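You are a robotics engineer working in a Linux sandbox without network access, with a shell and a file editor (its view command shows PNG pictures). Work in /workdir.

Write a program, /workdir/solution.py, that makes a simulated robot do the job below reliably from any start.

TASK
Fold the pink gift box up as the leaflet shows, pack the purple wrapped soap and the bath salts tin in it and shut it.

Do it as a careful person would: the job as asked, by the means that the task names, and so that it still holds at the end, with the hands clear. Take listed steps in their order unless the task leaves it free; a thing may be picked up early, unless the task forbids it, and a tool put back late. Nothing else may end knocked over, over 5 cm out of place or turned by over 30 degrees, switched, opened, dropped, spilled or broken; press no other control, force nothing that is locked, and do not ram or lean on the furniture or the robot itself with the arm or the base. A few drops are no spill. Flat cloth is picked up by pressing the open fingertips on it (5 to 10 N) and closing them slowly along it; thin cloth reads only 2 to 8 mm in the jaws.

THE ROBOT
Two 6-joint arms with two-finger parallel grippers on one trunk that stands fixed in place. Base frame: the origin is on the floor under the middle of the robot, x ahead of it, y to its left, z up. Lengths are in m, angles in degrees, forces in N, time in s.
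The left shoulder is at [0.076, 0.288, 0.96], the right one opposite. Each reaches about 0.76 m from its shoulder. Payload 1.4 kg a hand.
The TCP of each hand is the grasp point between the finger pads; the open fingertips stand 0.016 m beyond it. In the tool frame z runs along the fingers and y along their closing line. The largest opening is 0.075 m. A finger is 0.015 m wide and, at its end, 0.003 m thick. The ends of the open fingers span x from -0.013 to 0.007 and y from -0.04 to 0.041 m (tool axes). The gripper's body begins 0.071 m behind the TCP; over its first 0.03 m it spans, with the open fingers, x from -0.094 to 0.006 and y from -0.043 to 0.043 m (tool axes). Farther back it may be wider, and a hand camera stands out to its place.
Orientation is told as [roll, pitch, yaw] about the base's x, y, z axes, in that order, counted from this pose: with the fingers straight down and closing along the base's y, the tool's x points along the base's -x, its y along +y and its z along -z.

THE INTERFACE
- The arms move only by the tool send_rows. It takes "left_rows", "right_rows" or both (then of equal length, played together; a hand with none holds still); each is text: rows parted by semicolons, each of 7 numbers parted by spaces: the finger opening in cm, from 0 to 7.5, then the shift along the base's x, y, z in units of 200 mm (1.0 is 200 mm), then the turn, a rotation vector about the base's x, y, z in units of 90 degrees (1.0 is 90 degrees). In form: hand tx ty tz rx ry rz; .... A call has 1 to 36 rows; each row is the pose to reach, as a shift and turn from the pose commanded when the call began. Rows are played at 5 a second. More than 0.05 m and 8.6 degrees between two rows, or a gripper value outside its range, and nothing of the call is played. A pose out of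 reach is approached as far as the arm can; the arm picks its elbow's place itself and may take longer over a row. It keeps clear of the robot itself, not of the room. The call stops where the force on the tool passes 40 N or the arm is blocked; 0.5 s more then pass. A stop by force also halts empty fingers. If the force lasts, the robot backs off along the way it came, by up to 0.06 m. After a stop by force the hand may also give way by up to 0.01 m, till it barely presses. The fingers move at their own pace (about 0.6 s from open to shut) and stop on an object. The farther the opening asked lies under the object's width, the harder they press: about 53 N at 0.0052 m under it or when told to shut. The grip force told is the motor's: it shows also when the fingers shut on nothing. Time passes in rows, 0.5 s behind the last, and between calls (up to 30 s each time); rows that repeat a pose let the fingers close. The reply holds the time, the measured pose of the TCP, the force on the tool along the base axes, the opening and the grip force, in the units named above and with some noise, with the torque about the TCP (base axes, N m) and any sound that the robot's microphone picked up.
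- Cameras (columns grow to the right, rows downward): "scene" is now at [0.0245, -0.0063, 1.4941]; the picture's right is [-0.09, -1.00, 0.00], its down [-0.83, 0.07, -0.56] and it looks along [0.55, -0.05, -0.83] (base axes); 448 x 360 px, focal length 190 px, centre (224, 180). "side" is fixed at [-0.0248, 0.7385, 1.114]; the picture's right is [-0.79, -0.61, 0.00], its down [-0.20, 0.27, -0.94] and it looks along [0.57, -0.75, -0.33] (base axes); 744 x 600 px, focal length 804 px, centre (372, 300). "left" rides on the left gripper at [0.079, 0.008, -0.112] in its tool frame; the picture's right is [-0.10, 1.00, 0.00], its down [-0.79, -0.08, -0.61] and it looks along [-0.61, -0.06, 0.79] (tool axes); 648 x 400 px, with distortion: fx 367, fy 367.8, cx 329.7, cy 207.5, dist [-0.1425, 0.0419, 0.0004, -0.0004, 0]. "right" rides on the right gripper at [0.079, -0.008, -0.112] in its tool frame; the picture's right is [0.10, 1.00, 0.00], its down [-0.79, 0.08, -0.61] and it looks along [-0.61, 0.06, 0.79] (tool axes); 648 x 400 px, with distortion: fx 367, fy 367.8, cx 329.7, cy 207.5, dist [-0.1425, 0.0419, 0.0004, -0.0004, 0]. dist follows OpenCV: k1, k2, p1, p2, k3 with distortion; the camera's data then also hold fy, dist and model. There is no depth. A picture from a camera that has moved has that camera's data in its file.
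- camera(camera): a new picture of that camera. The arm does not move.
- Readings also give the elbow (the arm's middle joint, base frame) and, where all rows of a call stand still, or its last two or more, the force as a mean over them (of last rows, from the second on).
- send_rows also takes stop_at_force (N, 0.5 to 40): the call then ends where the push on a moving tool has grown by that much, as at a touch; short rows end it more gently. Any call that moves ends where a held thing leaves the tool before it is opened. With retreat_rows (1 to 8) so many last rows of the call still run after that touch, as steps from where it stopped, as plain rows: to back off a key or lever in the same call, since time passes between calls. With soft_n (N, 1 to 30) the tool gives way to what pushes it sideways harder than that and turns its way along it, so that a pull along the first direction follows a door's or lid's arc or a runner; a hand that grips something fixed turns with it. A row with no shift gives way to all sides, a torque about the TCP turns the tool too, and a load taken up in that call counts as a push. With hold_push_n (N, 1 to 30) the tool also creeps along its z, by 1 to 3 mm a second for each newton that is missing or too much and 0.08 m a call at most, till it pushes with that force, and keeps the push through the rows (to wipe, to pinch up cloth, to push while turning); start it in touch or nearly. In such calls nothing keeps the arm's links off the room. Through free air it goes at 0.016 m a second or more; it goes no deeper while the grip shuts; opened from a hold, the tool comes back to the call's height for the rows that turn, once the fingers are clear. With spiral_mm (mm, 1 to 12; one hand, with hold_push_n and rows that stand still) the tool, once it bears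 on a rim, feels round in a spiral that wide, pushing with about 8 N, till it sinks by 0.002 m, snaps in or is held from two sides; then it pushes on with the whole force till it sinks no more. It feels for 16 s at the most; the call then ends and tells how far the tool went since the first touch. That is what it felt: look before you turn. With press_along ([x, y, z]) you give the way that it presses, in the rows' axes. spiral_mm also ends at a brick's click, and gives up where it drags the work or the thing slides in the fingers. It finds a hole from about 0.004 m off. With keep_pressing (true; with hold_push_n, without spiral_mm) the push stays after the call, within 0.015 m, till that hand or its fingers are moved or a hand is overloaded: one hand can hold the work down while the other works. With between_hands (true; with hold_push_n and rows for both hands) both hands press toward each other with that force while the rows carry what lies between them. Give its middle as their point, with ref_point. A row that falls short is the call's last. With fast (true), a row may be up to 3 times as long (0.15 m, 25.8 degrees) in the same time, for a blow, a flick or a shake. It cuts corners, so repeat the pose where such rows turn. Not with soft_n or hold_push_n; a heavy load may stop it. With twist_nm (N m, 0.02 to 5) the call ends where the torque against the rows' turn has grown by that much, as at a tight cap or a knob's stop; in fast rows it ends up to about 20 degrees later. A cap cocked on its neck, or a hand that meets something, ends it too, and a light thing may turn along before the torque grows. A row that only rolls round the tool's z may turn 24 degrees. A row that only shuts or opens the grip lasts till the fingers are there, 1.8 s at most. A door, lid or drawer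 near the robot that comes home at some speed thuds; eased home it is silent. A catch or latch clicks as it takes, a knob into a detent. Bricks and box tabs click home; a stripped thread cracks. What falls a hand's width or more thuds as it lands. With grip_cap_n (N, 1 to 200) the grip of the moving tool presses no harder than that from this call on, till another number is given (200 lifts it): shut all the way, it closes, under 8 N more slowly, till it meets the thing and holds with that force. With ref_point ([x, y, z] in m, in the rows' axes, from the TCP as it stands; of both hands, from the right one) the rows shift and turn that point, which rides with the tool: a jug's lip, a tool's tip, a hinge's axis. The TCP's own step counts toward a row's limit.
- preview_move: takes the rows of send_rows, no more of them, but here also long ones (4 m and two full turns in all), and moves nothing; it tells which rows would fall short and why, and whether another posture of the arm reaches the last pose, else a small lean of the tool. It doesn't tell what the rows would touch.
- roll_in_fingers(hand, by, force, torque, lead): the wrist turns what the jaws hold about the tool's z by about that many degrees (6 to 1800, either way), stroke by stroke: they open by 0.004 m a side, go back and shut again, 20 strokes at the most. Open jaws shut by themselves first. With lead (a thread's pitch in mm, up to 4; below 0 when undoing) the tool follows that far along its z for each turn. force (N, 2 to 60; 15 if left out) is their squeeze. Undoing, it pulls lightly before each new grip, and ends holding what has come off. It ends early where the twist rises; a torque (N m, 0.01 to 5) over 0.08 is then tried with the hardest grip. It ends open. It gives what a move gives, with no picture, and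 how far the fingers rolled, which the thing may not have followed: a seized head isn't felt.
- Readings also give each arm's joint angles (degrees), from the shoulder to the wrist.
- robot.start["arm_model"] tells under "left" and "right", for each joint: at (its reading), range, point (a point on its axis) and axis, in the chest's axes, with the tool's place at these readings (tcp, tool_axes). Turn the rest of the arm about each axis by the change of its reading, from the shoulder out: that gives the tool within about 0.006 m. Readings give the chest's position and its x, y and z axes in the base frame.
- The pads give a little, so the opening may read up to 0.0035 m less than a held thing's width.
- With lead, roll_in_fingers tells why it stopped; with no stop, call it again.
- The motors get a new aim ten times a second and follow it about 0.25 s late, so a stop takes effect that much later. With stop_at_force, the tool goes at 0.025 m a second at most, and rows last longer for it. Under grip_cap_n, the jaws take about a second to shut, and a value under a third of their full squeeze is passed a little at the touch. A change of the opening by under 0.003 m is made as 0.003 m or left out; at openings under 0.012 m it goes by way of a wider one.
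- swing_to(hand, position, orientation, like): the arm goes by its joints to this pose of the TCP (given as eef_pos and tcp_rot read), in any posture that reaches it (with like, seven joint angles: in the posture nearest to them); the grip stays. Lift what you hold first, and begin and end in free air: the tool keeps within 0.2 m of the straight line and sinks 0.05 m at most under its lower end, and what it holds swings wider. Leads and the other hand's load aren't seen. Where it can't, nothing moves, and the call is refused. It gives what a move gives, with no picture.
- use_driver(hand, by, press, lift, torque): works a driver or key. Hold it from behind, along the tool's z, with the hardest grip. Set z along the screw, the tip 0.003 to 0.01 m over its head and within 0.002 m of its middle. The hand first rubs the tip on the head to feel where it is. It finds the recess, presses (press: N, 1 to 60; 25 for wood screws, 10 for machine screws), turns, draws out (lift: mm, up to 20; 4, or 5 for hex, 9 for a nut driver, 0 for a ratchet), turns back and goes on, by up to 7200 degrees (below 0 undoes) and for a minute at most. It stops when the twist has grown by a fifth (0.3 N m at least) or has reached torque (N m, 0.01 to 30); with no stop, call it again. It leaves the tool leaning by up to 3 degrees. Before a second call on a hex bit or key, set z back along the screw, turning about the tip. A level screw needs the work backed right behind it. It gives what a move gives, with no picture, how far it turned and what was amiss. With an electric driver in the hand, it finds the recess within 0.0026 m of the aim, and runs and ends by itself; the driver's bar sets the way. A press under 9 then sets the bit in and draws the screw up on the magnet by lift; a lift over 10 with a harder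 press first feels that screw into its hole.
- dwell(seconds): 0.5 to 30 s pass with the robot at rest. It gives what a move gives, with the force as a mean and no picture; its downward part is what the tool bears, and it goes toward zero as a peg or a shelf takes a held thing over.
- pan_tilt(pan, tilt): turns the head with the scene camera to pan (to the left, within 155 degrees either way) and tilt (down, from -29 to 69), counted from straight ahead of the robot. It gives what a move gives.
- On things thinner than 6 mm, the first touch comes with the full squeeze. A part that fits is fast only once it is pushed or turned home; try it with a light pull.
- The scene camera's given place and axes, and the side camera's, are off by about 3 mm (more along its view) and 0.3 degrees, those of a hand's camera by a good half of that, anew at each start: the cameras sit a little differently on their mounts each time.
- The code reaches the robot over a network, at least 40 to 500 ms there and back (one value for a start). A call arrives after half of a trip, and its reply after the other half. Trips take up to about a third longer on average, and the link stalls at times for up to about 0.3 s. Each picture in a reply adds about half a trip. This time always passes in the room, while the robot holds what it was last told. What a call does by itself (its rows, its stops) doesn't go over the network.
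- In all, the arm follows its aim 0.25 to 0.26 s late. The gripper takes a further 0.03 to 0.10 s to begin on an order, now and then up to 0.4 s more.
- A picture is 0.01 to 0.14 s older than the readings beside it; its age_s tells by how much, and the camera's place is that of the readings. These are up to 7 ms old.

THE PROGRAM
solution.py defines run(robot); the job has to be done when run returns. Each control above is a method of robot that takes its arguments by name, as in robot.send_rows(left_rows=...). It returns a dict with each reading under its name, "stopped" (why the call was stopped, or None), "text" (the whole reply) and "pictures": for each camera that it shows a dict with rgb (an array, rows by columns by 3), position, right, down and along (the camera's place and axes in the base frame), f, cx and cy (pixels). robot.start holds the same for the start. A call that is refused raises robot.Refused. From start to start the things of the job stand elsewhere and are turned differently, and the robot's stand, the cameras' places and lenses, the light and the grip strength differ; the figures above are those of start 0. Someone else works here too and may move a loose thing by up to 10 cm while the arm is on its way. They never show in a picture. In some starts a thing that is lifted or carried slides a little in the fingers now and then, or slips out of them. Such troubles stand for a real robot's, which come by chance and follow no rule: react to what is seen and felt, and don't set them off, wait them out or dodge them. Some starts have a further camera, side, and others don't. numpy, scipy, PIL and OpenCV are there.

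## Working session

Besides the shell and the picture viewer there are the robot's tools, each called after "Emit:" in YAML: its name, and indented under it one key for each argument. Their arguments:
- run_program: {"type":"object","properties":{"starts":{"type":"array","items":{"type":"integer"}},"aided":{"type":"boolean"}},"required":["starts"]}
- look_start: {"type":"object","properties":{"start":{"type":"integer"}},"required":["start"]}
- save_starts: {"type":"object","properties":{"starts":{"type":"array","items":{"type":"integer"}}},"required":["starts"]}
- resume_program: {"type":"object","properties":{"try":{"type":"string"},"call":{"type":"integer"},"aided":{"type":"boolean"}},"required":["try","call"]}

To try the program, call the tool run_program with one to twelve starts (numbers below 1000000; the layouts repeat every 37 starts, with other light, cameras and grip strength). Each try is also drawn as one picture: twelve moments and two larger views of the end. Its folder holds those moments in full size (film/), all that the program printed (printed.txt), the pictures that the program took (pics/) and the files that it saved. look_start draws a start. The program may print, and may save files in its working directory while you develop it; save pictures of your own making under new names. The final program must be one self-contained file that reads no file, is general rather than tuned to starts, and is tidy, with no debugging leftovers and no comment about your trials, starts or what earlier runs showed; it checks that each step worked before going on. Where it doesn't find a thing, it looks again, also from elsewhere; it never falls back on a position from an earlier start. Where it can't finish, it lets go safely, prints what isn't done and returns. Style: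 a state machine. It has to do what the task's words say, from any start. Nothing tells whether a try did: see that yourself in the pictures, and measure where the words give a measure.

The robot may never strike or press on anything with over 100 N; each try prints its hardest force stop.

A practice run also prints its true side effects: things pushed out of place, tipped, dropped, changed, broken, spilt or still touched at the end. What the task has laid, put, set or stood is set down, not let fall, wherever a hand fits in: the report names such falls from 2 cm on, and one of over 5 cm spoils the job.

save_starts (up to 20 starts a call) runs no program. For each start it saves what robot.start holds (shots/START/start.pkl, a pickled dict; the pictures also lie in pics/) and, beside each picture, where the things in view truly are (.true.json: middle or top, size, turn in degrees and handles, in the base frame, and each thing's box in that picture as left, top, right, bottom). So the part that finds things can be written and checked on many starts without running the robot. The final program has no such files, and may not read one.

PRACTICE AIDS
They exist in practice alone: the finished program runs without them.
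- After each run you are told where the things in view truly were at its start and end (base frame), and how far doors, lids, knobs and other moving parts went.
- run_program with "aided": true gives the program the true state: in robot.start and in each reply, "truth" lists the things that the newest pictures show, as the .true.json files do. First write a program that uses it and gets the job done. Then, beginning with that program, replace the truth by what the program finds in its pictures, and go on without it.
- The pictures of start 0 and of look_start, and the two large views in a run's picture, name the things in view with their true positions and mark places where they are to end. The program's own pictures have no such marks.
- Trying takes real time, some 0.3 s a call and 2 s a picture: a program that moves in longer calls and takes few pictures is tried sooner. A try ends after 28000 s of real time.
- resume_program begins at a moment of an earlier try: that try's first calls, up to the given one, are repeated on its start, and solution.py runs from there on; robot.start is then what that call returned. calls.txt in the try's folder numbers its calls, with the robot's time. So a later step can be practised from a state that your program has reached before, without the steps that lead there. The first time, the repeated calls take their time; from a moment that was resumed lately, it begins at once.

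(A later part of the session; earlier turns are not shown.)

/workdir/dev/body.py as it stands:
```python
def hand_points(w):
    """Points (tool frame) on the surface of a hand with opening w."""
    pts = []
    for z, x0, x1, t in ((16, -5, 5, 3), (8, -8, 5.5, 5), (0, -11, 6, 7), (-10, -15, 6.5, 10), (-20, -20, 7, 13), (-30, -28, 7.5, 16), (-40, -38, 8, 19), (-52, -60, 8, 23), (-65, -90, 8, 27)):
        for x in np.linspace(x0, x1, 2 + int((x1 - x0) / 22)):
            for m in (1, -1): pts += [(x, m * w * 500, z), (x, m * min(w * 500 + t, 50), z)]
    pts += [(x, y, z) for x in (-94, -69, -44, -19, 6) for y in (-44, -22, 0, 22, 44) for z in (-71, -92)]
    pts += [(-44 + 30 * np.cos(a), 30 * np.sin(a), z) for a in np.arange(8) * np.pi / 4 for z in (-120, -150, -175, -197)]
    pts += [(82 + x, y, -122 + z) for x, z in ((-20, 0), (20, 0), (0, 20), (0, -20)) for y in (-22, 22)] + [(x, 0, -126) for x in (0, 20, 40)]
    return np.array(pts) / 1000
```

```bash
cd /workdir; ls; ls dev; wc -l dev/*.py | tail -60; cat dev/mk.sh
```

```text
dev
pics
runs
shots
solution.py
start0
view
armmodel.py
base.py
body.py
box.py
cal.pkl
dry.py
e1.py
e10.py
e11.py
e12.py
e13.py
e14.py
e15.py
e16.py
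e17.py
e18.py
e19.py
e2.py
e20.py
e21.py
e22.py
e23.py
e24.py
e25.py
e26.py
e27.py
e28.py
e29.py
e3.py
e30.py
e31.py
e32.py
e33.py
e34.py
e4.py
e5.py
e6.py
e7.py
e8.py
e9.py
flatfit.py
lib0.py
mk.sh
ops.py
plan.py
prim.py
rect.py
rob.py
sheet.py
t1.py
t10.py
t2.py
t3.py
t4.py
t5.py
t6.py
t7.py
t8.py
t9.py
trace.py
     1 dev/armmodel.py
   118 dev/base.py
    10 dev/body.py
    26 dev/box.py
    47 dev/dry.py
    27 dev/e1.py
    41 dev/e10.py
    42 dev/e11.py
    11 dev/e12.py
    21 dev/e13.py
    12 dev/e14.py
    22 dev/e15.py
    29 dev/e16.py
    27 dev/e17.py
    23 dev/e18.py
    29 dev/e19.py
    22 dev/e2.py
    16 dev/e20.py
     7 dev/e21.py
    14 dev/e22.py
    10 dev/e23.py
    15 dev/e24.py
    25 dev/e25.py
    10 dev/e26.py
     6 dev/e27.py
    13 dev/e28.py
    11 dev/e29.py
    32 dev/e3.py
     4 dev/e30.py
     9 dev/e31.py
    10 dev/e32.py
    14 dev/e33.py
     4 dev/e34.py
    27 dev/e4.py
    32 dev/e5.py
    37 dev/e6.py
    29 dev/e7.py
    39 dev/e8.py
    39 dev/e9.py
    64 dev/flatfit.py
    54 dev/lib0.py
   259 dev/ops.py
    97 dev/plan.py
   105 dev/prim.py
    36 dev/rect.py
   103 dev/rob.py
    20 dev/sheet.py
    25 dev/t1.py
    20 dev/t10.py
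    19 dev/t2.py
    35 dev/t3.py
    13 dev/t4.py
    24 dev/t5.py
    11 dev/t6.py
    27 dev/t7.py
    46 dev/t8.py
    21 dev/t9.py
     8 dev/trace.py
  1898 total
#!/bin/bash
cd /workdir; cat dev/base.py dev/armmodel.py dev/rob.py dev/box.py dev/body.py dev/prim.py dev/plan.py dev/ops.py dev/$1.py > solution.py; shift; python3 dev/dry.py "$@"
```

```bash
cd /workdir/dev; cat base.py armmodel.py rob.py box.py
```

```text
import copy
import numpy as np
import cv2
from scipy.spatial import cKDTree
from scipy.spatial.transform import Rotation
np.set_printoptions(precision=4, suppress=True, linewidth=220)
HANDS = ('left', 'right')
DOWN = np.diag([-1.0, 1.0, -1.0])
EX, EY, EZ = np.eye(3)

def unit(v):
    v = np.asarray(v, float); return v / np.linalg.norm(v)
def turn(v):
    return cv2.Rodrigues(np.asarray(v, float))[0]
def rotvec(R):
    return Rotation.from_matrix(R).as_rotvec()
def frame(R=np.eye(3), p=(0, 0, 0)):
    T = np.eye(4); T[:3, :3] = R; T[:3, 3] = p; return T
def inv(T):
    return frame(T[:3, :3].T, -T[:3, :3].T @ T[:3, 3])
def apply(T, P):
    return np.asarray(P, float) @ T[:3, :3].T + T[:3, 3]
def about(point, axis, angle):
    R = turn(np.asarray(axis, float) * angle); return frame(R, point - R @ point)
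def from_rpy(a):
    return Rotation.from_euler('xyz', a, degrees=True).as_matrix() @ DOWN
def to_rpy(R):
    return Rotation.from_matrix(R @ DOWN).as_euler('xyz', degrees=True)
def flat(x, y, yaw, z=0.7215):
    return frame(turn(EZ * yaw), (x, y, z))
def gap(A, B):
    return np.r_[A[:3, 3] - B[:3, 3], rotvec(A[:3, :3] @ B[:3, :3].T)]

class Chain:
    """Kinematics of one arm."""
    def __init__(s, model, chest):
        k = [i for i, (lo, hi) in enumerate(model['range']) if hi > lo]
        s.used = k
        s.q0 = np.radians(model['at'])[k]
        s.lo, s.hi = np.radians(model['range'])[k].T
        s.point = np.array(model['point'])[k] + chest
        s.axis = np.array([unit(model['axis'][i]) for i in k])
        u, _, vt = np.linalg.svd(np.array(model['tool_axes']).T)
        s.tool = frame(u @ vt, np.array(model['tcp']) + chest)
    def adjusted(s, x):
        """The chain with joint offsets x[:6], a tool offset x[6:12] and a base offset x[12:18]."""
        c = copy.copy(s); W = frame(turn(x[15:18]), x[12:15])
        c.q0 = s.q0 - x[:6]; c.point = apply(W, s.point); c.axis = s.axis @ W[:3, :3].T
        c.tool = W @ s.tool @ frame(turn(x[9:12]), x[6:9])
        return c
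    def links(s, q):
        T = np.eye(4); out = []
        for p, a, d in zip(s.point, s.axis, q - s.q0):
            T = T @ about(p, a, d); out.append(T)
        return out
    def fk(s, q):
        return s.links(q)[-1] @ s.tool
    def jac(s, q):
        L = s.links(q); T = L[-1] @ s.tool
        A = np.array([M[:3, :3] @ a for M, a in zip(L, s.axis)])
        P = np.array([apply(M, p) for M, p in zip(L, s.point)])
        return T, np.hstack([np.cross(A, T[:3, 3] - P), A]).T
    def solve(s, T):
        """Joint angles for many poses at once, and by how much (m) the wrist is out of reach."""
        T = np.asarray(T); o, up = s.point[0], s.axis[0] * np.sign(s.axis[0, 2])
        n0, a5, a6 = s.axis[1], s.axis[4], s.axis[5]; r0 = np.cross(n0, up)
        wrist = s.point[5] + a6 * ((s.point[4] - s.point[5]) @ a6)
        p = (np.r_[s.point[1:4], [wrist]] - o) @ (r0 + 1j * up)
        M = T @ inv(s.tool); R = M[:, :3, :3]; w = R @ wrist + M[:, :3, 3] - o; roll = R @ a6
        az = np.arctan2(w @ n0, w @ r0); c, n = np.cos(az)[:, None], np.sin(az)[:, None]
        r, side = c * r0 + n * n0, c * n0 - n * r0
        five = np.cross(side, roll) * np.sign(np.cross(n0, a6) @ a5); five /= np.linalg.norm(five, axis=1)[:, None] + 1e-12
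        pitch = (np.sum(five * r, 1) + 1j * five @ up) / (a5 @ (r0 + 1j * up))
        d = np.sum(w * r, 1) + 1j * w @ up - (p[3] - p[2]) * pitch - p[0]
        l1, l2 = abs(p[1] - p[0]), abs(p[2] - p[1])
        upper = d / abs(d) * np.exp(1j * np.arccos(np.clip((l1 ** 2 + abs(d) ** 2 - l2 ** 2) / (2 * l1 * abs(d)), -1, 1))) * l1
        u, f = upper / (p[1] - p[0]), (d - upper) / (p[2] - p[1])
        signed = lambda a, b, axis: np.arctan2(np.sum(np.cross(a, b) * axis, -1), np.sum(a * b, -1))
        q5 = signed(np.cross(five, side), roll, five) - signed(np.cross(a5, n0), a6, a5)
        dq = np.c_[az * np.sign(s.axis[0, 2]), -np.angle(u), -np.angle(f / u), -np.angle(pitch / f), q5, signed(five, R @ a5, roll)]
        mid = (s.lo + s.hi) / 2
        return (s.q0 + dq - mid + np.pi) % (2 * np.pi) - np.pi + mid, np.maximum(abs(d) - l1 - l2, 0)
    def margin(s, T):
        q, out = s.solve(T)
        return np.degrees(np.minimum(q - s.lo - np.radians([0, 0, 20, 0, 15, 0]), s.hi - q - np.radians([0, 0, 0, 0, 15, 0])).min(1)) - 1000 * out
    def ik(s, goal, q, its=30):
        q = q.copy(); w = np.array([1, 1, 1, .2, .2, .2])
        for _ in range(its):
            T, J = s.jac(q); e = gap(goal, T) * w
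            if np.linalg.norm(e) < 2e-5: break
            J = J * w[:, None]
            d = np.linalg.solve(J.T @ J + 1e-5 * np.eye(6), J.T @ e)
            q = np.clip(q + d * min(1, 0.4 / np.abs(d).max()), s.lo, s.hi)
        return q, np.linalg.norm(e)

class Picture:
    def __init__(s, d):
        s.rgb = d['rgb']
        u, _, vt = np.linalg.svd(np.array([d['right'], d['down'], d['along']], float).T)
        s.pose = frame(u @ vt, d['position'])
        s.f = np.array([d['f'], d.get('fy', d['f'])]); s.c = np.array([d['cx'], d['cy']]) - 0.5
        s.k = np.array(d.get('dist', np.zeros(5)), float)
        s.h, s.w = s.rgb.shape[:2]
    def project(s, P):
        """P in the camera's frame."""
        z = np.maximum(P[..., 2], 1e-3); x, y = P[..., 0] / z, P[..., 1] / z
        r2 = np.minimum(x * x + y * y, 4.0); k1, k2, p1, p2, k3 = s.k
        g = 1 + r2 * (k1 + r2 * (k2 + r2 * k3))
        return np.stack([x * g + 2 * p1 * x * y + p2 * (r2 + 2 * x * x), y * g + p1 * (r2 + 2 * y * y) + 2 * p2 * x * y], -1) * s.f + s.c
    def rays(s, uv):
        K = np.array([[s.f[0], 0, s.c[0]], [0, s.f[1], s.c[1]], [0, 0, 1]])
        n = cv2.undistortPointsIter(np.asarray(uv, float).reshape(-1, 1, 2), K, s.k, None, None, (3, 20, 1e-6))[:, 0]
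        return np.c_[n, np.ones(len(n))]
    def sample(s, img, uv):
        uv = np.asarray(uv, np.float32)
        return cv2.remap(img, uv[..., 0], uv[..., 1], cv2.INTER_LINEAR, borderMode=cv2.BORDER_REPLICATE)
    def inside(s, uv, m=2):
        return (uv[..., 0] > m) & (uv[..., 0] < s.w - 1 - m) & (uv[..., 1] > m) & (uv[..., 1] < s.h - 1 - m)
ARM_MODEL = {'left': {'at': [35.88, 24.3, 0.0, 85.16, 69.92, 89.56, 35.57], 'range': [[-148.0, 173.0], [-88.0, 118.0], [0.0, 0.0], [2.0, 175.0], [-88.0, 88.0], [2.0, 178.0], [-118.0, 118.0]], 'point': [[0.06, 0.3, -0.0409], [0.0762, 0.2883, 0.0], [0.0762, 0.2883, 0.0], [0.1642, 0.2246, 0.2406], [0.3676, 0.0775, 0.2155], [0.4002, 0.0539, 0.142], [0.3684, 0.0766, 0.1062]], 'axis': [[0.0, 0.0, -1.0], [0.5861, 0.8102, 0.0], [0.0, 0.0, 0.0], [0.5861, 0.8102, 0.0], [0.5861, 0.8102, 0.0], [0.8102, -0.5861, 0.0107], [-0.0042, 0.0125, 0.9999]], 'slides': [False, False, False, False, False, False, False], 'tcp': [0.3249, 0.0752, -0.0249], 'tool_axes': [[-1.0, 0.0055, -0.0043], [0.0056, 0.9999, -0.0124], [0.0042, -0.0125, -0.9999]]}, 'right': {'at': [-43.75, 23.88, 0.0, 85.7, 69.75, 90.5, -43.62], 'range': [[-148.0, 173.0], [-88.0, 118.0], [0.0, 0.0], [2.0, 175.0], [-88.0, 88.0], [2.0, 178.0], [-118.0, 118.0]], 'point': [[0.06, -0.3, -0.0409], [0.0745, -0.3138, 0.0], [0.0745, -0.3138, 0.0], [0.1517, -0.3877, 0.2414], [0.3329, -0.5612, 0.2159], [0.3621, -0.5892, 0.1423], [0.3336, -0.5624, 0.1066]], 'axis': [[0.0, 0.0, 1.0], [0.6915, 0.7224, 0.0], [0.0, 0.0, 0.0], [0.6915, 0.7224, 0.0], [0.6915, 0.7224, 0.0], [-0.7224, 0.6914, -0.0118], [0.0025, -0.0145, -0.9999]], 'slides': [False, False, False, False, False, False, False], 'tcp': [0.29, -0.5642, -0.0245], 'tool_axes': [[-1.0, 0.0022, -0.0025], [0.0022, 0.9999, -0.0145], [0.0025, -0.0145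, -0.9999]]}}
import time, pickle
LAG = np.radians([0.25, 0.8, 0.5, 0.5, 0.45, 0.38])
KP = np.array([80, 80, 80, 10, 10, 10.0])
TIP = np.array([0, 0, 0.016])
LOG = []
OUT = open('out.txt', 'w')
def P(*a): print(*a, file=OUT, flush=True)
def fm(v): return ','.join(str(int(round(x))) for x in v)
def tool(B, tip, yaw, lean=(0, 0), at=TIP):
    """tip in mm (box frame), yaw in deg (direction of the hand's body in box frame), lean: wrist displaced toward (x,y) by that many degrees."""
    R = B[:3, :3] @ turn(np.radians([-lean[1], lean[0], 0])) @ turn(EZ * np.radians(yaw)) @ DOWN
    return frame(R, apply(B, np.array(tip) / 1000) - R @ at)
class Rob:
    def __init__(s, robot, dq=None):
        s.r = robot; s.last = robot.start; s.n = 0; s.log = LOG; s.unsure = set(); s.truth = {}
        s.model = ARM_MODEL
        s.chain = {h: Chain(s.model[h], np.array([0, 0, 0.96])) for h in HANDS}
        s.real = {h: s.chain[h].adjusted(dq[h]) if dq else s.chain[h] for h in HANDS}
        s.cmd = {h: s.read(h) for h in HANDS}
        s.aim = {h: s.true(h) for h in HANDS}
        s.lag = {h: np.zeros(6) for h in HANDS}
        s.push = {h: np.zeros(3) for h in HANDS}; s.at = {h: TIP for h in HANDS}
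        s.grip = {h: min(0.075, s.last[h + '_grip_width']) for h in HANDS}
        s.note(robot.start); s.B = np.eye(4); s.k = 0
    def note(s, r):
        for t in r.get('truth', []): s.truth[t['name'].replace('pink gift box ', '')] = t
    def read(s, h): return frame(from_rpy(s.last[h + '_tcp_rot']), s.last[h + '_eef_pos'])
    def q(s, h): return s.chain[h].ik(s.read(h), np.radians(s.last[h + '_joint angles'])[s.chain[h].used])[0]
    def true(s, h): return s.real[h].fk(s.q(h))
    def call(s, name, **k):
        t = time.time(); r = getattr(s.r, name)(**k); s.n += 1
        if 'left_eef_pos' in r: s.last = r
        s.note(r)
        s.log.append((name, k, {a: b for a, b in r.items() if a != 'pictures'}, {h: s.cmd[h].copy() for h in HANDS}))
        extra = [l for l in r['text'].split('\n') if l.split(':')[0].split('_')[0] not in ('time', 'left', 'right', 'chest position', 'chest axes', 'head pan, tilt', 'taken') and 'joints allow' not in l and 'stops so far' not in l and not l.startswith('stopped')]
        if name != 'camera' and (extra or r.get('stopped')): P(f'#{s.n} {name} stopped={str(r.get("stopped"))[:70]}', extra or '')
        return r
    def shoot(s, cam, name=None):
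        r = s.call('camera', camera=cam); d = r['pictures'][cam]
        s.log[-1][2]['pic'] = d; s.log[-1][2]['state'] = {a: b for a, b in s.last.items() if a != 'pictures'}
        if name is not None:
            s.k += 1; im = d['rgb'][..., ::-1].copy(); cv2.putText(im, f'{s.k} {name}', (5, 20), 0, 0.7, (0, 0, 255), 2); cv2.imwrite(f'my_{s.k:03d}_{cam}.jpg', im)
        return Picture(d)
    def angles(s):
        return ' '.join(f"{''.join(w[0] for w in k.split()) if k != 'lid' else k}={t['now']:.0f}" for k, t in sorted(s.truth.items()) if 'now' in t and abs(t['now']) > 2.5)
    def box(s):
        t = s.truth['pink gift box']; c = np.array(t['centre']); a = np.radians(t['yaw'])
        return flat(c[0], c[1], a)
    def sync(s, h, T):
        q, _ = s.real[h].ik(T, s.q(h)); C = s.chain[h].fk(q)
        s.call('swing_to', hand=h, position=C[:3, 3].tolist(), orientation=to_rpy(C[:3, :3]).tolist())
        s.cmd[h] = C; s.aim[h] = T; s.lag[h] = np.zeros(6); s.show([h])
    def show(s, hands):
        t = s.truth.get('pink gift box'); line = f'#{s.n}'
        for h in hands:
            T = s.true(h); tip = apply(inv(s.B), apply(T, TIP)) * 1000; e = tip - apply(inv(s.B), apply(s.aim[h], TIP)) * 1000
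            line += f' |{h[0]} {fm(tip)} e {fm(e)} F {fm(s.B[:3, :3].T @ s.last[h + "_force"])} w{s.last[h + "_grip_width"]*1000:.0f}'
        P(line, '|', s.angles(), '|', fm(apply(inv(s.B), t['centre']) * 1000), int(t['yaw']), t['tilt'] or '')
    def move(s, goals, step=0.03, astep=6.0, hold=0, quiet=False, **k):
        """goals: hand -> list of T or dict(T=, grip=, push=)"""
        paths = {h: [] for h in goals}
        cur = {h: dict(T=s.aim[h], grip=s.grip[h], push=s.push[h]) for h in goals}
        for i in range(max(len(g) for g in goals.values())):
            tg = {h: g[min(i, len(g) - 1)] for h, g in goals.items()}
            tg = {h: {**cur[h], **(t if isinstance(t, dict) else dict(T=t))} for h, t in tg.items()}
            g = {h: gap(tg[h]['T'] @ frame(p=TIP), cur[h]['T'] @ frame(p=TIP)) for h in goals}
            n = int(np.ceil(max(max(np.linalg.norm(v[:3]) / step, np.degrees(np.linalg.norm(v[3:])) / astep, np.linalg.norm(tg[h]['push'] - cur[h]['push']) / 3, 1e-6) for h, v in g.items())))
            for h in goals:
                A = cur[h]['T'] @ frame(p=TIP)
                paths[h] += [(frame(turn(g[h][3:] * j / n) @ A[:3, :3], A[:3, 3] + g[h][:3] * j / n) @ frame(p=-TIP), tg[h]['grip'], cur[h]['push'] + (np.array(tg[h]['push']) - cur[h]['push']) * j / n) for j in range(1, n + 1)]
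                cur[h] = tg[h]; cur[h]['push'] = np.array(cur[h]['push'], float)
        cmds = {}
        for h in goals:
            paths[h] += [paths[h][-1]] * hold
            ch = s.real[h]; q = ch.solve([s.aim[h]])[0][0]; cmds[h] = []; bad = False
            for T, g, F in paths[h]:
                (q1,), (e,) = ch.solve([T]); e += np.abs(np.clip(q1, ch.lo, ch.hi) - q1).max()
                if e > 1e-3 and not bad: bad = True; P('UNREACHABLE', h, round(e, 3), np.degrees(q1).round())
                q1 = np.clip(q1, ch.lo, ch.hi)
                s.lag[h] = np.clip(s.lag[h] + 3 * (q1 - q), -LAG, LAG); q = q1
                Tq, J = ch.jac(q)
                qc = q + s.lag[h] + J.T @ np.r_[F, np.cross(Tq[:3, :3] @ s.at[h], F)] / KP
                cmds[h].append((s.chain[h].fk(np.clip(qc, ch.lo + 0.03, ch.hi - 0.03)), g))
            s.aim[h], s.grip[h], s.push[h] = paths[h][-1]
        for a in range(0, len(next(iter(paths.values()))), 36):
            args = {}
            for h in goals:
                A = s.cmd[h]
                args[h + '_rows'] = '; '.join(' '.join(f'{x:.5f}' for x in [g * 100, *(gap(T, A) / np.repeat([0.2, np.pi / 2], 3))]) for T, g in cmds[h][a:a + 36])
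                s.cmd[h] = cmds[h][a:a + 36][-1][0]
            r = s.call('send_rows', **args, **k)
            if r['stopped'] or 'out of reach' in r['text']:
                for h in goals: s.cmd[h] = s.read(h); s.aim[h] = s.true(h); s.push[h] = np.zeros(3); s.unsure.add(h)
                break
        if not quiet: s.show(list(goals))
        return r
    def save(s): pickle.dump(s.log, open('log.pkl', 'wb'))
def _cal(dq, mp, mr, bp, br):
    B = flat(0.4622, 0.098, np.radians(-13.6))
    W = B @ inv(frame(turn(np.radians(br)), np.array(bp) / 1000)) @ inv(B)
    return np.r_[np.radians(dq), np.array(mp) / 1000, np.radians(mr), W[:3, 3], rotvec(W[:3, :3])]
DQ0 = {'left': _cal([0.2, -0.3, 1.7, 1.6, 1.4, 2.5], [0.8, -0.8, -1.2], [-0.1, 0, 0], [-15.8, -2.7, -2.1], [-0.3, 0.5, 0.38]),
       'right': _cal([-0.1, 0.2, 0.6, 0.3, -0.2, 0.3], [-0.2, -0.5, 1.5], [0, -0.1, 0], [-5.8, -0.6, -1.9], [0.46, 0.99, 0.01])}
# panel: parent, hinge point in the flat blank (mm), outward direction, outline in the flat blank (mm)
def _mirror(pts): return [(-x, y) for x, y in pts]
def _sym(pts): return pts + _mirror(pts)[::-1]
PANELS = {'base': (None, (0, 0), (0, 1), _sym([(81.5, -71.5), (81.5, 71.5)])),
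    'front wall': ('base', (0, -71.5), (0, -1), _sym([(81.5, -122.6), (81.5, -71.5)])),
    'wall top': ('front wall', (0, -122.6), (0, -1), _sym([(78, -129.3), (78.5, -122.6)])),
    'inner wall': ('wall top', (0, -129.3), (0, -1), _sym([(28, -177.5), (28.5, -180), (60.5, -180), (61, -177.5), (76, -177.5), (78, -129.3)])),
    'back wall': ('base', (0, 71.5), (0, 1), _sym([(81, 71.5), (81, 122.7)])),
    'lid': ('back wall', (0, 122.7), (0, 1), _sym([(77.1, 122.7), (77.1, 255.6)])),
    'lid flap': ('lid', (0, 255.6), (0, 1), _sym([(72, 255.6), (61, 298)]))}
for _name, _m in (('right', 1), ('left', -1)):
    _f = lambda pts: pts if _m > 0 else _mirror(pts)[::-1]
    PANELS[_name + ' side'] = ('base', (81.5 * _m, 0), (_m, 0), _f([(81.5, -68.2), (132.7, -68.2), (132.7, 68.2), (81.5, 68.2)]))
    PANELS[_name + ' front ear'] = (_name + ' side', (107.8 * _m, -68.2), (0, -1), _f([(84.3, -68.2), (84.3, -126.5), (121, -126.5), (131.3, -106.5), (131.3, -68.2)]))
    PANELS[_name + ' back ear'] = (_name + ' side', (107.8 * _m, 68.2), (0, 1), _f([(131.3, 68.2), (131.3, 106), (121, 126.5), (84.3, 126.5), (84.3, 68.2)]))
    PANELS[_name + ' lid wing'] = ('lid', (77.1 * _m, 205), (_m, 0), _f([(77.1, 128.5), (86, 131), (96, 140), (105, 151), (113, 163), (120.5, 176), (120.5, 233), (77.1, 248)]))
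def crease(name):
    """Frame of a crease in the flat blank: x outward, y along the crease, z up."""
    _, p, u, _ = PANELS[name]; u = np.r_[u, 0.0]
    return frame(np.array([u, np.cross(EZ, u), EZ]).T, np.r_[p, 0] / 1000)
def bend(deg): return frame(turn(-EY * np.radians(deg)))
def folded(name, angles):
    if name == 'base': return np.eye(4)
    C = crease(name)
    return folded(PANELS[name][0], angles) @ C @ bend(angles.get(name, 0.0)) @ inv(C)
def hinge(B, name, angles): return B @ folded(PANELS[name][0], angles) @ crease(name)
```

```bash
cd /workdir/dev; cat body.py prim.py plan.py
```

```text
def hand_points(w):
    """Points (tool frame) on the surface of a hand with opening w."""
    pts = []
    for z, x0, x1, t in ((16, -5, 5, 3), (8, -8, 5.5, 5), (0, -11, 6, 7), (-10, -15, 6.5, 10), (-20, -20, 7, 13), (-30, -28, 7.5, 16), (-40, -38, 8, 19), (-52, -60, 8, 23), (-65, -90, 8, 27)):
        for x in np.linspace(x0, x1, 2 + int((x1 - x0) / 22)):
            for m in (1, -1): pts += [(x, m * w * 500, z), (x, m * min(w * 500 + t, 50), z)]
    pts += [(x, y, z) for x in (-94, -69, -44, -19, 6) for y in (-44, -22, 0, 22, 44) for z in (-71, -92)]
    pts += [(-44 + 30 * np.cos(a), 30 * np.sin(a), z) for a in np.arange(8) * np.pi / 4 for z in (-120, -150, -175, -197)]
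    pts += [(82 + x, y, -122 + z) for x, z in ((-20, 0), (20, 0), (0, 20), (0, -20)) for y in (-22, 22)] + [(x, 0, -126) for x in (0, 20, 40)]
    return np.array(pts) / 1000
def hand(H, phi, tau, flip, p, at=TIP):
    """Hand in the plane that stands at phi on the crease H, tilted along the crease by tau; its point `at` at p (mm, crease frame)."""
    F = bend(phi)[:3, :3]; t = np.radians(tau)
    z = -(np.cos(t) * F[:, 0] + np.sin(t) * F[:, 1]); y = flip * F[:, 2]
    R = H[:3, :3] @ np.array([np.cross(y, z), y, z]).T
    return frame(R, apply(H, np.array(p, float) / 1000) - R @ at)
def outer(flip, w): return TIP + [0, -flip * w / 2, 0]
def polar(r, a, y=0, off=0):
    a = np.radians(a); return (r * np.cos(a) - off * np.sin(a), y, r * np.sin(a) + off * np.cos(a))
class Job(Rob):
    def go(s, h, *g, **k): return s.move({h: list(g)}, **{'quiet': True, **k})
    def look(s, label=None, cam='side'):
        s.shoot(cam, label); s.A = {k: t['now'] for k, t in s.truth.items() if 'now' in t}
        t = s.truth['pink gift box']
        return f"{s.angles()} | box {fm(apply(inv(s.B), t['centre']) * 1000)} {t['yaw']:.0f} {t['tilt'] or ''}"
    def rebox(s):
        s.look(); s.shoot('scene'); s.A = {k: t['now'] for k, t in s.truth.items() if 'now' in t}
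        t = s.truth['pink gift box']; c = np.array(t['centre']); a = np.radians(t['yaw']); B = flat(c[0], c[1], a)
        m, r = [np.zeros(3)], [c]
        for k, t in s.truth.items():
            if k in ('left side', 'right side', 'front wall', 'back wall', 'lid') and 'pivot' in t:
                m.append(hinge(np.eye(4), k, s.A)[:3, 3]); r.append(t['pivot'])
        m, r = np.array(m)[:, :2] @ [1, 1j], np.array(r)[:, :2] @ [1, 1j]
        y = np.angle(np.sum((r - r.mean()) * np.conj(m - m.mean()))) if len(m) > 3 else a
        c = r.mean() - m.mean() * np.exp(1j * y)
        s.B = flat(c.real, c.imag, y); P('box', np.round([c.real, c.imag, np.degrees(y)], 4), s.angles()); return s.B
    def H(s, name, **a): return hinge(s.B, name, {**s.A, **a})
    def at_now(s, h, H, at): return apply(inv(H), apply(s.true(h), at)) * 1000
    def settle(s, h, tol=0.0006, n=4):
        T = s.aim[h]; qg, _ = s.real[h].ik(T, s.q(h))
        for i in range(n):
            if np.linalg.norm(apply(s.true(h), TIP) - apply(T, TIP)) < tol: break
            q = s.q(h); e = qg - q; qc = s.chain[h].ik(s.cmd[h], q)[0]
            same = e * (qc - q) > 0; size = np.where(same, np.clip(np.abs(qc - q), 0.6 * LAG, 1.5 * LAG), 0.8 * LAG)
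            s.lag[h] = np.where(np.abs(e) > np.radians(0.04), np.sign(e) * size, 0.5 * (qc - q))
            s.go(h, T, hold=0)
    def hold(s, h, p, yaw, lean, f=22, high=90):
        s.at[h] = TIP
        s.go(h, dict(T=tool(s.B, (*p, high), yaw, lean), grip=0.0), tool(s.B, (*p, 12), yaw, lean))
        s.go(h, tool(s.B, (*p, 1.5), yaw, lean), dict(push=-f * EZ), step=0.005)
    def unhold(s, h, up=0.1):
        s.go(h, dict(push=np.zeros(3)), frame(p=EZ * up) @ s.aim[h])
    def lift(s, h, H, r, y, flip, w=0.04, phi=85, tau=0, top=45, f=6, fp=0.6, down=4):
        F = lambda x, z: H[:3, :3] @ [x, 0, z]
        at = s.at[h] = outer(flip, w); now = lambda: s.at_now(h, H, at)
        t = lambda x, z, p=phi: hand(H, p, tau, flip, (x, y, z), at)
        s.go(h, dict(T=t(r + 6, 70), grip=w), t(r + 6, 12)); s.go(h, t(r + 5, -1), dict(push=F(0, -down)), step=0.004); P('down', now().round(1))
        s.go(h, t(r - 1, -1), dict(push=F(-f - 1, -down)), step=0.003); P('catch', now().round(1))
        s.go(h, *[dict(T=t(r * np.cos(a), -1 + r * np.sin(a)), push=F(-f * np.cos(a) - fp * np.sin(a) * min(1, a / 0.3), -f * np.sin(a) + fp * np.cos(a) * min(1, a / 0.3))) for a in np.radians(np.arange(0, top + 1, 5))], step=0.006, hold=1)
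        P('lift', top, now().round(1), s.look())
        a = np.radians(top)
        s.go(h, dict(T=t((r + 12) * np.cos(a), (r + 12) * np.sin(a)), push=F(0, 0)), t(r + 12, 30), step=0.008); P('free', s.look())
    def scoop(s, h, H, a0, a1, r, y, flip, w=0.04, phi=60, tau=0, f=1.0, d=18):
        """Outer pad under the raised edge, then up along the arc."""
        F = lambda x, z: H[:3, :3] @ [x, 0, z]
        at = s.at[h] = outer(flip, w); c, n = np.cos(np.radians(phi)), np.sin(np.radians(phi))
        t = lambda x, z: hand(H, phi, tau, flip, (x, y, z), at)
        def pt(a):
            x, _, z = polar(r, a, 0, -1.5); k = min(d, (z - 1) / n); return x - k * c, z - k * n
        x, z = pt(a0)
        s.go(h, dict(T=t(x + 25, z + 25), grip=w), t(x + 12, z), step=0.01)
        s.go(h, t(x, z), *[dict(T=t(*pt(a)), push=F(-n, c) * f) for a in np.linspace(a0, a1, 8)[1:]], step=0.005, hold=1)
        P('scoop', s.at_now(h, H, at).round(1), np.round(pt(a1), 1), s.look())
        s.go(h, dict(T=t(*pt((a0 + a1) / 2)), push=F(0, 0)), t(x + 15, z + 15), t(x + 15, 70), step=0.01); P('free', s.look())
    def pinch(s, h, H, a0, phi, tau, flip, y, L=51, rg=27, w=0.05, up=50):
        """Self-aligning grasp of a flap that rests at a0; ends with the flap at phi."""
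        s.at[h] = TIP
        def pose(a, w): return hand(H, phi, tau, flip, polar(rg, a, y, 1.5), TIP + [0, flip * w / 2, 0])
        need = lambda a: ((L - rg) * np.sin(np.radians(phi - a)) + 3) / 1000
        w = max(w, need(a0) + 0.02); T = pose(a0, need(a0))
        s.go(h, dict(T=T @ frame(p=(0, 0, -up / 1000)), grip=w)); s.go(h, T, step=0.012)
        s.go(h, dict(grip=need(a0) + 0.002), hold=1)
        s.go(h, *[dict(T=pose(a, need(a)), grip=need(a) if a < phi else 0.0) for a in np.linspace(a0, phi, 4)[1:]], step=0.004, hold=3)
        s.G = inv(H @ bend(phi)) @ pose(phi, 0.003)
        if s.last['stopped']: s.go(h, dict(T=pose(phi, 0.003), grip=0.0), step=0.004, hold=3)
    def swing(s, h, H, *angles, push=-1.5 * EZ, **k):
        a0 = np.degrees(np.arctan2(*(inv(H) @ s.aim[h] @ inv(s.G))[[2, 0], 0])); a0 += 360 * (a0 < -90); path = []
        for a1 in angles:
            path += list(np.linspace(a0, a1, int(abs(a1 - a0) / 4) + 2)[1:]); a0 = a1
        s.go(h, *[dict(T=H @ bend(a) @ s.G, push=push) for a in path], **k)
    def drop(s, h, w=0.025, up=0.05):
        s.go(h, dict(grip=w, push=np.zeros(3)), hold=2); s.go(h, s.aim[h] @ frame(p=(0, 0, -up)), step=0.015)
    def wrench(s, h): return f"F {fm(s.last[h + '_force'])} M {s.last[h + '_wrist_torque']} w {s.last[h + '_grip_width'] * 1000:.1f}"
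    def carry(s, h, B, lift=0.002):
        T = s.aim[h]; U = frame(p=EZ * lift)
        s.go(h, dict(T=U @ T, push=np.zeros(3)), U @ B @ inv(s.B) @ T, B @ inv(s.B) @ T, step=0.012, astep=3); s.B = B
    def choose(s, H, angles, y, hands=HANDS, taus=range(-50, 51, 10), rg=27, flips=(1, -1)):
        best = []
        for h in hands:
            for flip in flips:
                for tau in taus:
                    T = [hand(H, a, tau, flip, polar(rg, a, y)) for a in angles]; T += [t @ frame(p=(0, 0, -0.04)) for t in T[:1]]
                    m = s.real[h].margin(T).min(); best.append((min(m, 20) - abs(tau) / 6 + 0.01 * m, m, h, tau, flip))
        _, m, h, tau, flip = max(best); P('== chose', h, tau, flip, round(m)); return h, tau, flip
    def to(s, h, T):
        """Joint-space transit at a safe height."""
        A = s.aim[h]; top = max(0.86, A[2, 3], T[2, 3]); up = lambda M: frame(M[:3, :3], (*M[:2, 3], top))
        q0, q1 = s.real[h].solve([up(A), up(T)])[0]
        s.go(h, up(A), *[s.real[h].fk(q0 + (q1 - q0) * t) for t in np.linspace(0, 1, 8)[1:]], T)
    def drag(s, h, goal, yaw, lean=(0, 0), p=(0, 0), f=8):
        s.at[h] = TIP; B = s.B; T = tool(B, (*p, 1), yaw, lean); T1 = tool(goal, (*p, 1), yaw, lean); d = T1[:3, 3] - T[:3, 3]
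        s.go(h, dict(T=tool(B, (*p, 50), yaw, lean), grip=0.075), tool(B, (*p, 10), yaw, lean)); s.go(h, T, dict(push=-f * EZ), step=0.004)
        s.go(h, dict(push=-f * EZ + 0.45 * f * unit(d)), T1, step=0.01, astep=2); s.show([h])
        s.go(h, dict(push=-0.4 * f * EZ), dict(push=0 * EZ), tool(goal, (*p, 60), yaw, lean), step=0.015)
        P('dragged', s.look(), 'goal', fm(apply(inv(B), goal[:3, 3]) * 1000)); s.rebox()
TABLE = 0.72
def spin(axis, angles):
    """Rotation matrices about one axis for many angles."""
    K = np.cross(np.eye(3), axis); a = np.asarray(angles)[..., None, None]
    return np.eye(3) + np.sin(a) * K + (1 - np.cos(a)) * (K @ K)
def place(T, P):
    return np.asarray(P) @ np.swapaxes(T[..., :3, :3], -1, -2) + T[..., None, :3, 3]
def all_links(c, q):
    T = np.eye(4); out = []
    for p, a, d in zip(c.point, c.axis, (q - c.q0).T):
        M = np.tile(np.eye(4), (len(d), 1, 1)); M[:, :3, :3] = spin(a, d); M[:, :3, 3] = p - M[:, :3, :3] @ p
        T = T @ M; out.append(T)
    return out
def arm_cloud(c, q, w):
    L = all_links(c, q); H = hand_points(w)
    wrist = c.point[5] + c.axis[5] * ((c.point[4] - c.point[5]) @ c.axis[5]); out = unit(c.axis[4] * ((c.point[4] - wrist) @ c.axis[4]))
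    fore = [c.point[2] + (c.point[3] - c.point[2]) * t for t in (0, 0.2, 0.4, 0.6, 0.8, 1)]
    P = np.concatenate([place(L[5] @ c.tool, H), place(L[3], [wrist + out * 0.035, wrist + out * 0.06]), place(L[2], fore)], 1)
    return P, np.r_[np.zeros(len(H)), 0.033, 0.033, [0.038] * 5, 0.045], np.r_[H[:, 2] > -0.045, np.zeros(8, bool)]
def slab(T, lo, hi):
    lo, hi = np.array(lo, float), np.array(hi, float)
    return inv(T @ frame(p=(lo + hi) / 2)), (hi - lo) / 2
def slab_gap(block, P):
    d = np.abs(P @ block[0][:3, :3].T + block[0][:3, 3]) - block[1]
    return np.linalg.norm(np.maximum(d, 0), axis=-1) + np.minimum(d.max(-1), 0)
def family(name):
    return {name}.union(*[family(k) for k, v in PANELS.items() if v[0] == name])
def panel_slabs(B, A, skip=()):
    return [slab(B @ folded(k, A), np.r_[np.min(v[3], 0), -1.5] / 1000, np.r_[np.max(v[3], 0), 1.5] / 1000) for k, v in PANELS.items() if k not in skip]
TRUNK = slab(np.eye(4), (-0.2, -0.15, 0.3), (0.125, 0.15, 1.5))
class Planner(Job):
    def furniture(s): return [s.table] + s.things
    def quality(s, h, T, w, panels=(), fingers=False, other=None):
        """Per pose: 1 and more is comfortable, below 0 is impossible."""
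        c = s.real[h]; T = np.asarray(T); q = c.solve(T)[0]; score = np.minimum(c.margin(T) / 10, (np.radians(160) - q[:, 2]) / 0.2); ok = np.flatnonzero(score > -0.2)
        if not len(ok): return score
        P, r, tip = arm_cloud(c, q[ok], w); room = [(slab_gap(TRUNK, P) - r - 0.005).min(1) / 0.025]
        room += [(np.linalg.norm(P[:, :-6, :2] - c.point[0, :2], axis=-1) - r[:-6] - 0.1).min(1) / 0.03]
        room += [(slab_gap(b, P) - r - 0.004).min(1) / 0.02 for b in s.things]
        room += [(slab_gap(s.table, P) - r - 0.003 + tip * (not fingers)).min(1) / 0.012] + [((slab_gap(b, P) - r - np.where(tip, 0.003, 0.008)) / np.where(tip, 0.005, 0.01)).min(1) for b in panels]
        score[ok] = np.minimum(score[ok], np.min(room, 0))
        if other is not None: score[ok] = np.minimum(score[ok], s.apart(h, q[ok], w, other))
        return score
    def cloud(s, h, T=None, w=None):
        P, r, _ = arm_cloud(s.real[h], s.real[h].solve([s.aim[h] if T is None else T])[0], s.grip[h] if w is None else w)
        return cKDTree(P[0, :-8]), P[0, -8:], r[-8:]
    def apart(s, h, q, w, other):
        P, r, _ = arm_cloud(s.real[h], q, w); tree, C, R = other
        d = np.minimum(tree.query(P, distance_upper_bound=0.15)[0], (np.linalg.norm(P[:, :, None] - C, axis=-1) - R).min(-1)) - r
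        return (d.min(1) - 0.014) / 0.02
    def rank(s, options, w, panels=()):
        """options: dicts with h, poses, cost. Best first."""
        for h in HANDS:
            mine = [o for o in options if o['h'] == h]
            if not mine: continue
            q = s.quality(h, np.concatenate([o['poses'] for o in mine]), w, panels)
            for o, v in zip(mine, np.split(q, np.cumsum([len(o['poses']) for o in mine])[:-1])):
                turns = np.abs(np.diff(s.real[h].solve(o['poses'])[0], axis=0)).max(initial=0) if v.min() > 0 else 0
                o['room'] = v.min() if turns < 2.0 else -1; o['score'] = min(o['room'], 1) + 0.05 * min(o['room'], 3) - o.get('cost', 0)
        return sorted(options, key=lambda o: -o['score'])
    def pair(s, holds, works, w):
        best = (-9, None, None)
        for a in [o for o in holds if o['room'] > 0][:40]:
            mine = [o for o in works if o['h'] != a['h'] and o['room'] > 0][:12]
            if not mine or a['score'] + mine[0]['score'] <= best[0]: continue
            other = s.cloud(a['h'], a['poses'][-1], 0.003)
            for b in mine:
                if a['score'] + b['score'] <= best[0]: break
                room = s.apart(b['h'], s.real[b['h']].solve(b['poses'])[0], w, other).min()
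                score = a['score'] + b['score'] + 2 * min(room - 1, 0)
                if room > 0 and score > best[0]: best = (score, a, b)
        return best
    def transit(s, h, T, w=None):
        """Through free air to T."""
        if h in s.unsure: s.unsure.discard(h); s.sync(h, s.aim[h])
        c = s.real[h]; w = s.grip[h] if w is None else w; wide = max(w, s.grip[h]); panels = panel_slabs(s.B, s.A); other = s.cloud(OTHER[h])
        q0, q1 = c.solve([s.aim[h], T])[0]; rng = np.random.default_rng(0)
        poses = lambda q: all_links(c, q)[-1] @ c.tool
        line = lambda *qs: np.concatenate([np.linspace(a, b, int(np.abs(b - a) @ [8, 8, 8, 4, 4, 3]) + 3)[1:] for a, b in zip(qs, qs[1:])])
        rate = lambda q: s.quality(h, poses(q), wide, panels, True, other)
        need = min(1, rate(np.array([q0, q1])).min() - 0.05); best = (-9, None)
        raised = lambda M, z: c.solve([frame(p=EZ * z) @ M])[0][0]
        routes = [()] + [(raised(s.aim[h], a), raised(T, b)) for a, b in ((0.04, 0.04), (0.08, 0.08), (0.02, 0.1), (0.1, 0.02), (0.14, 0.14))]
        home = c.solve([HOME[h]])[0][0]
        for i in range(150):
            t = np.sort(rng.uniform(0, 1, 2)); pull = rng.uniform(0, 0.8) * np.array([1, 1, 1, 1, 1, 0])
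            routes.append(tuple(q + (home - q) * pull + rng.normal(0, 0.15, 6) + [0, -0.15, -0.1, 0, 0, 0] for q in q0 + t[:, None] * (q1 - q0)))
        for via in routes:
            path = line(q0, *via, q1); room = rate(path).min()
            if room > best[0]: best = (room, path)
            if room >= need: break
        if best[0] < min(need, 0.3): P('== POOR TRANSIT', h, round(best[0], 2), round(need, 2))
        s.go(h, *[dict(T=M, grip=w) for M in poses(best[1])], step=0.04, astep=7.5)
    def park(s, h):
        if np.abs(s.aim[h] - HOME[h]).max() > 0.01: s.transit(h, HOME[h])
OTHER = dict(zip(HANDS, HANDS[::-1]))
HOME = {h: frame(DOWN, (0.30, 0.42 * m, 0.95)) for h, m in zip(HANDS, (1, -1))}
```

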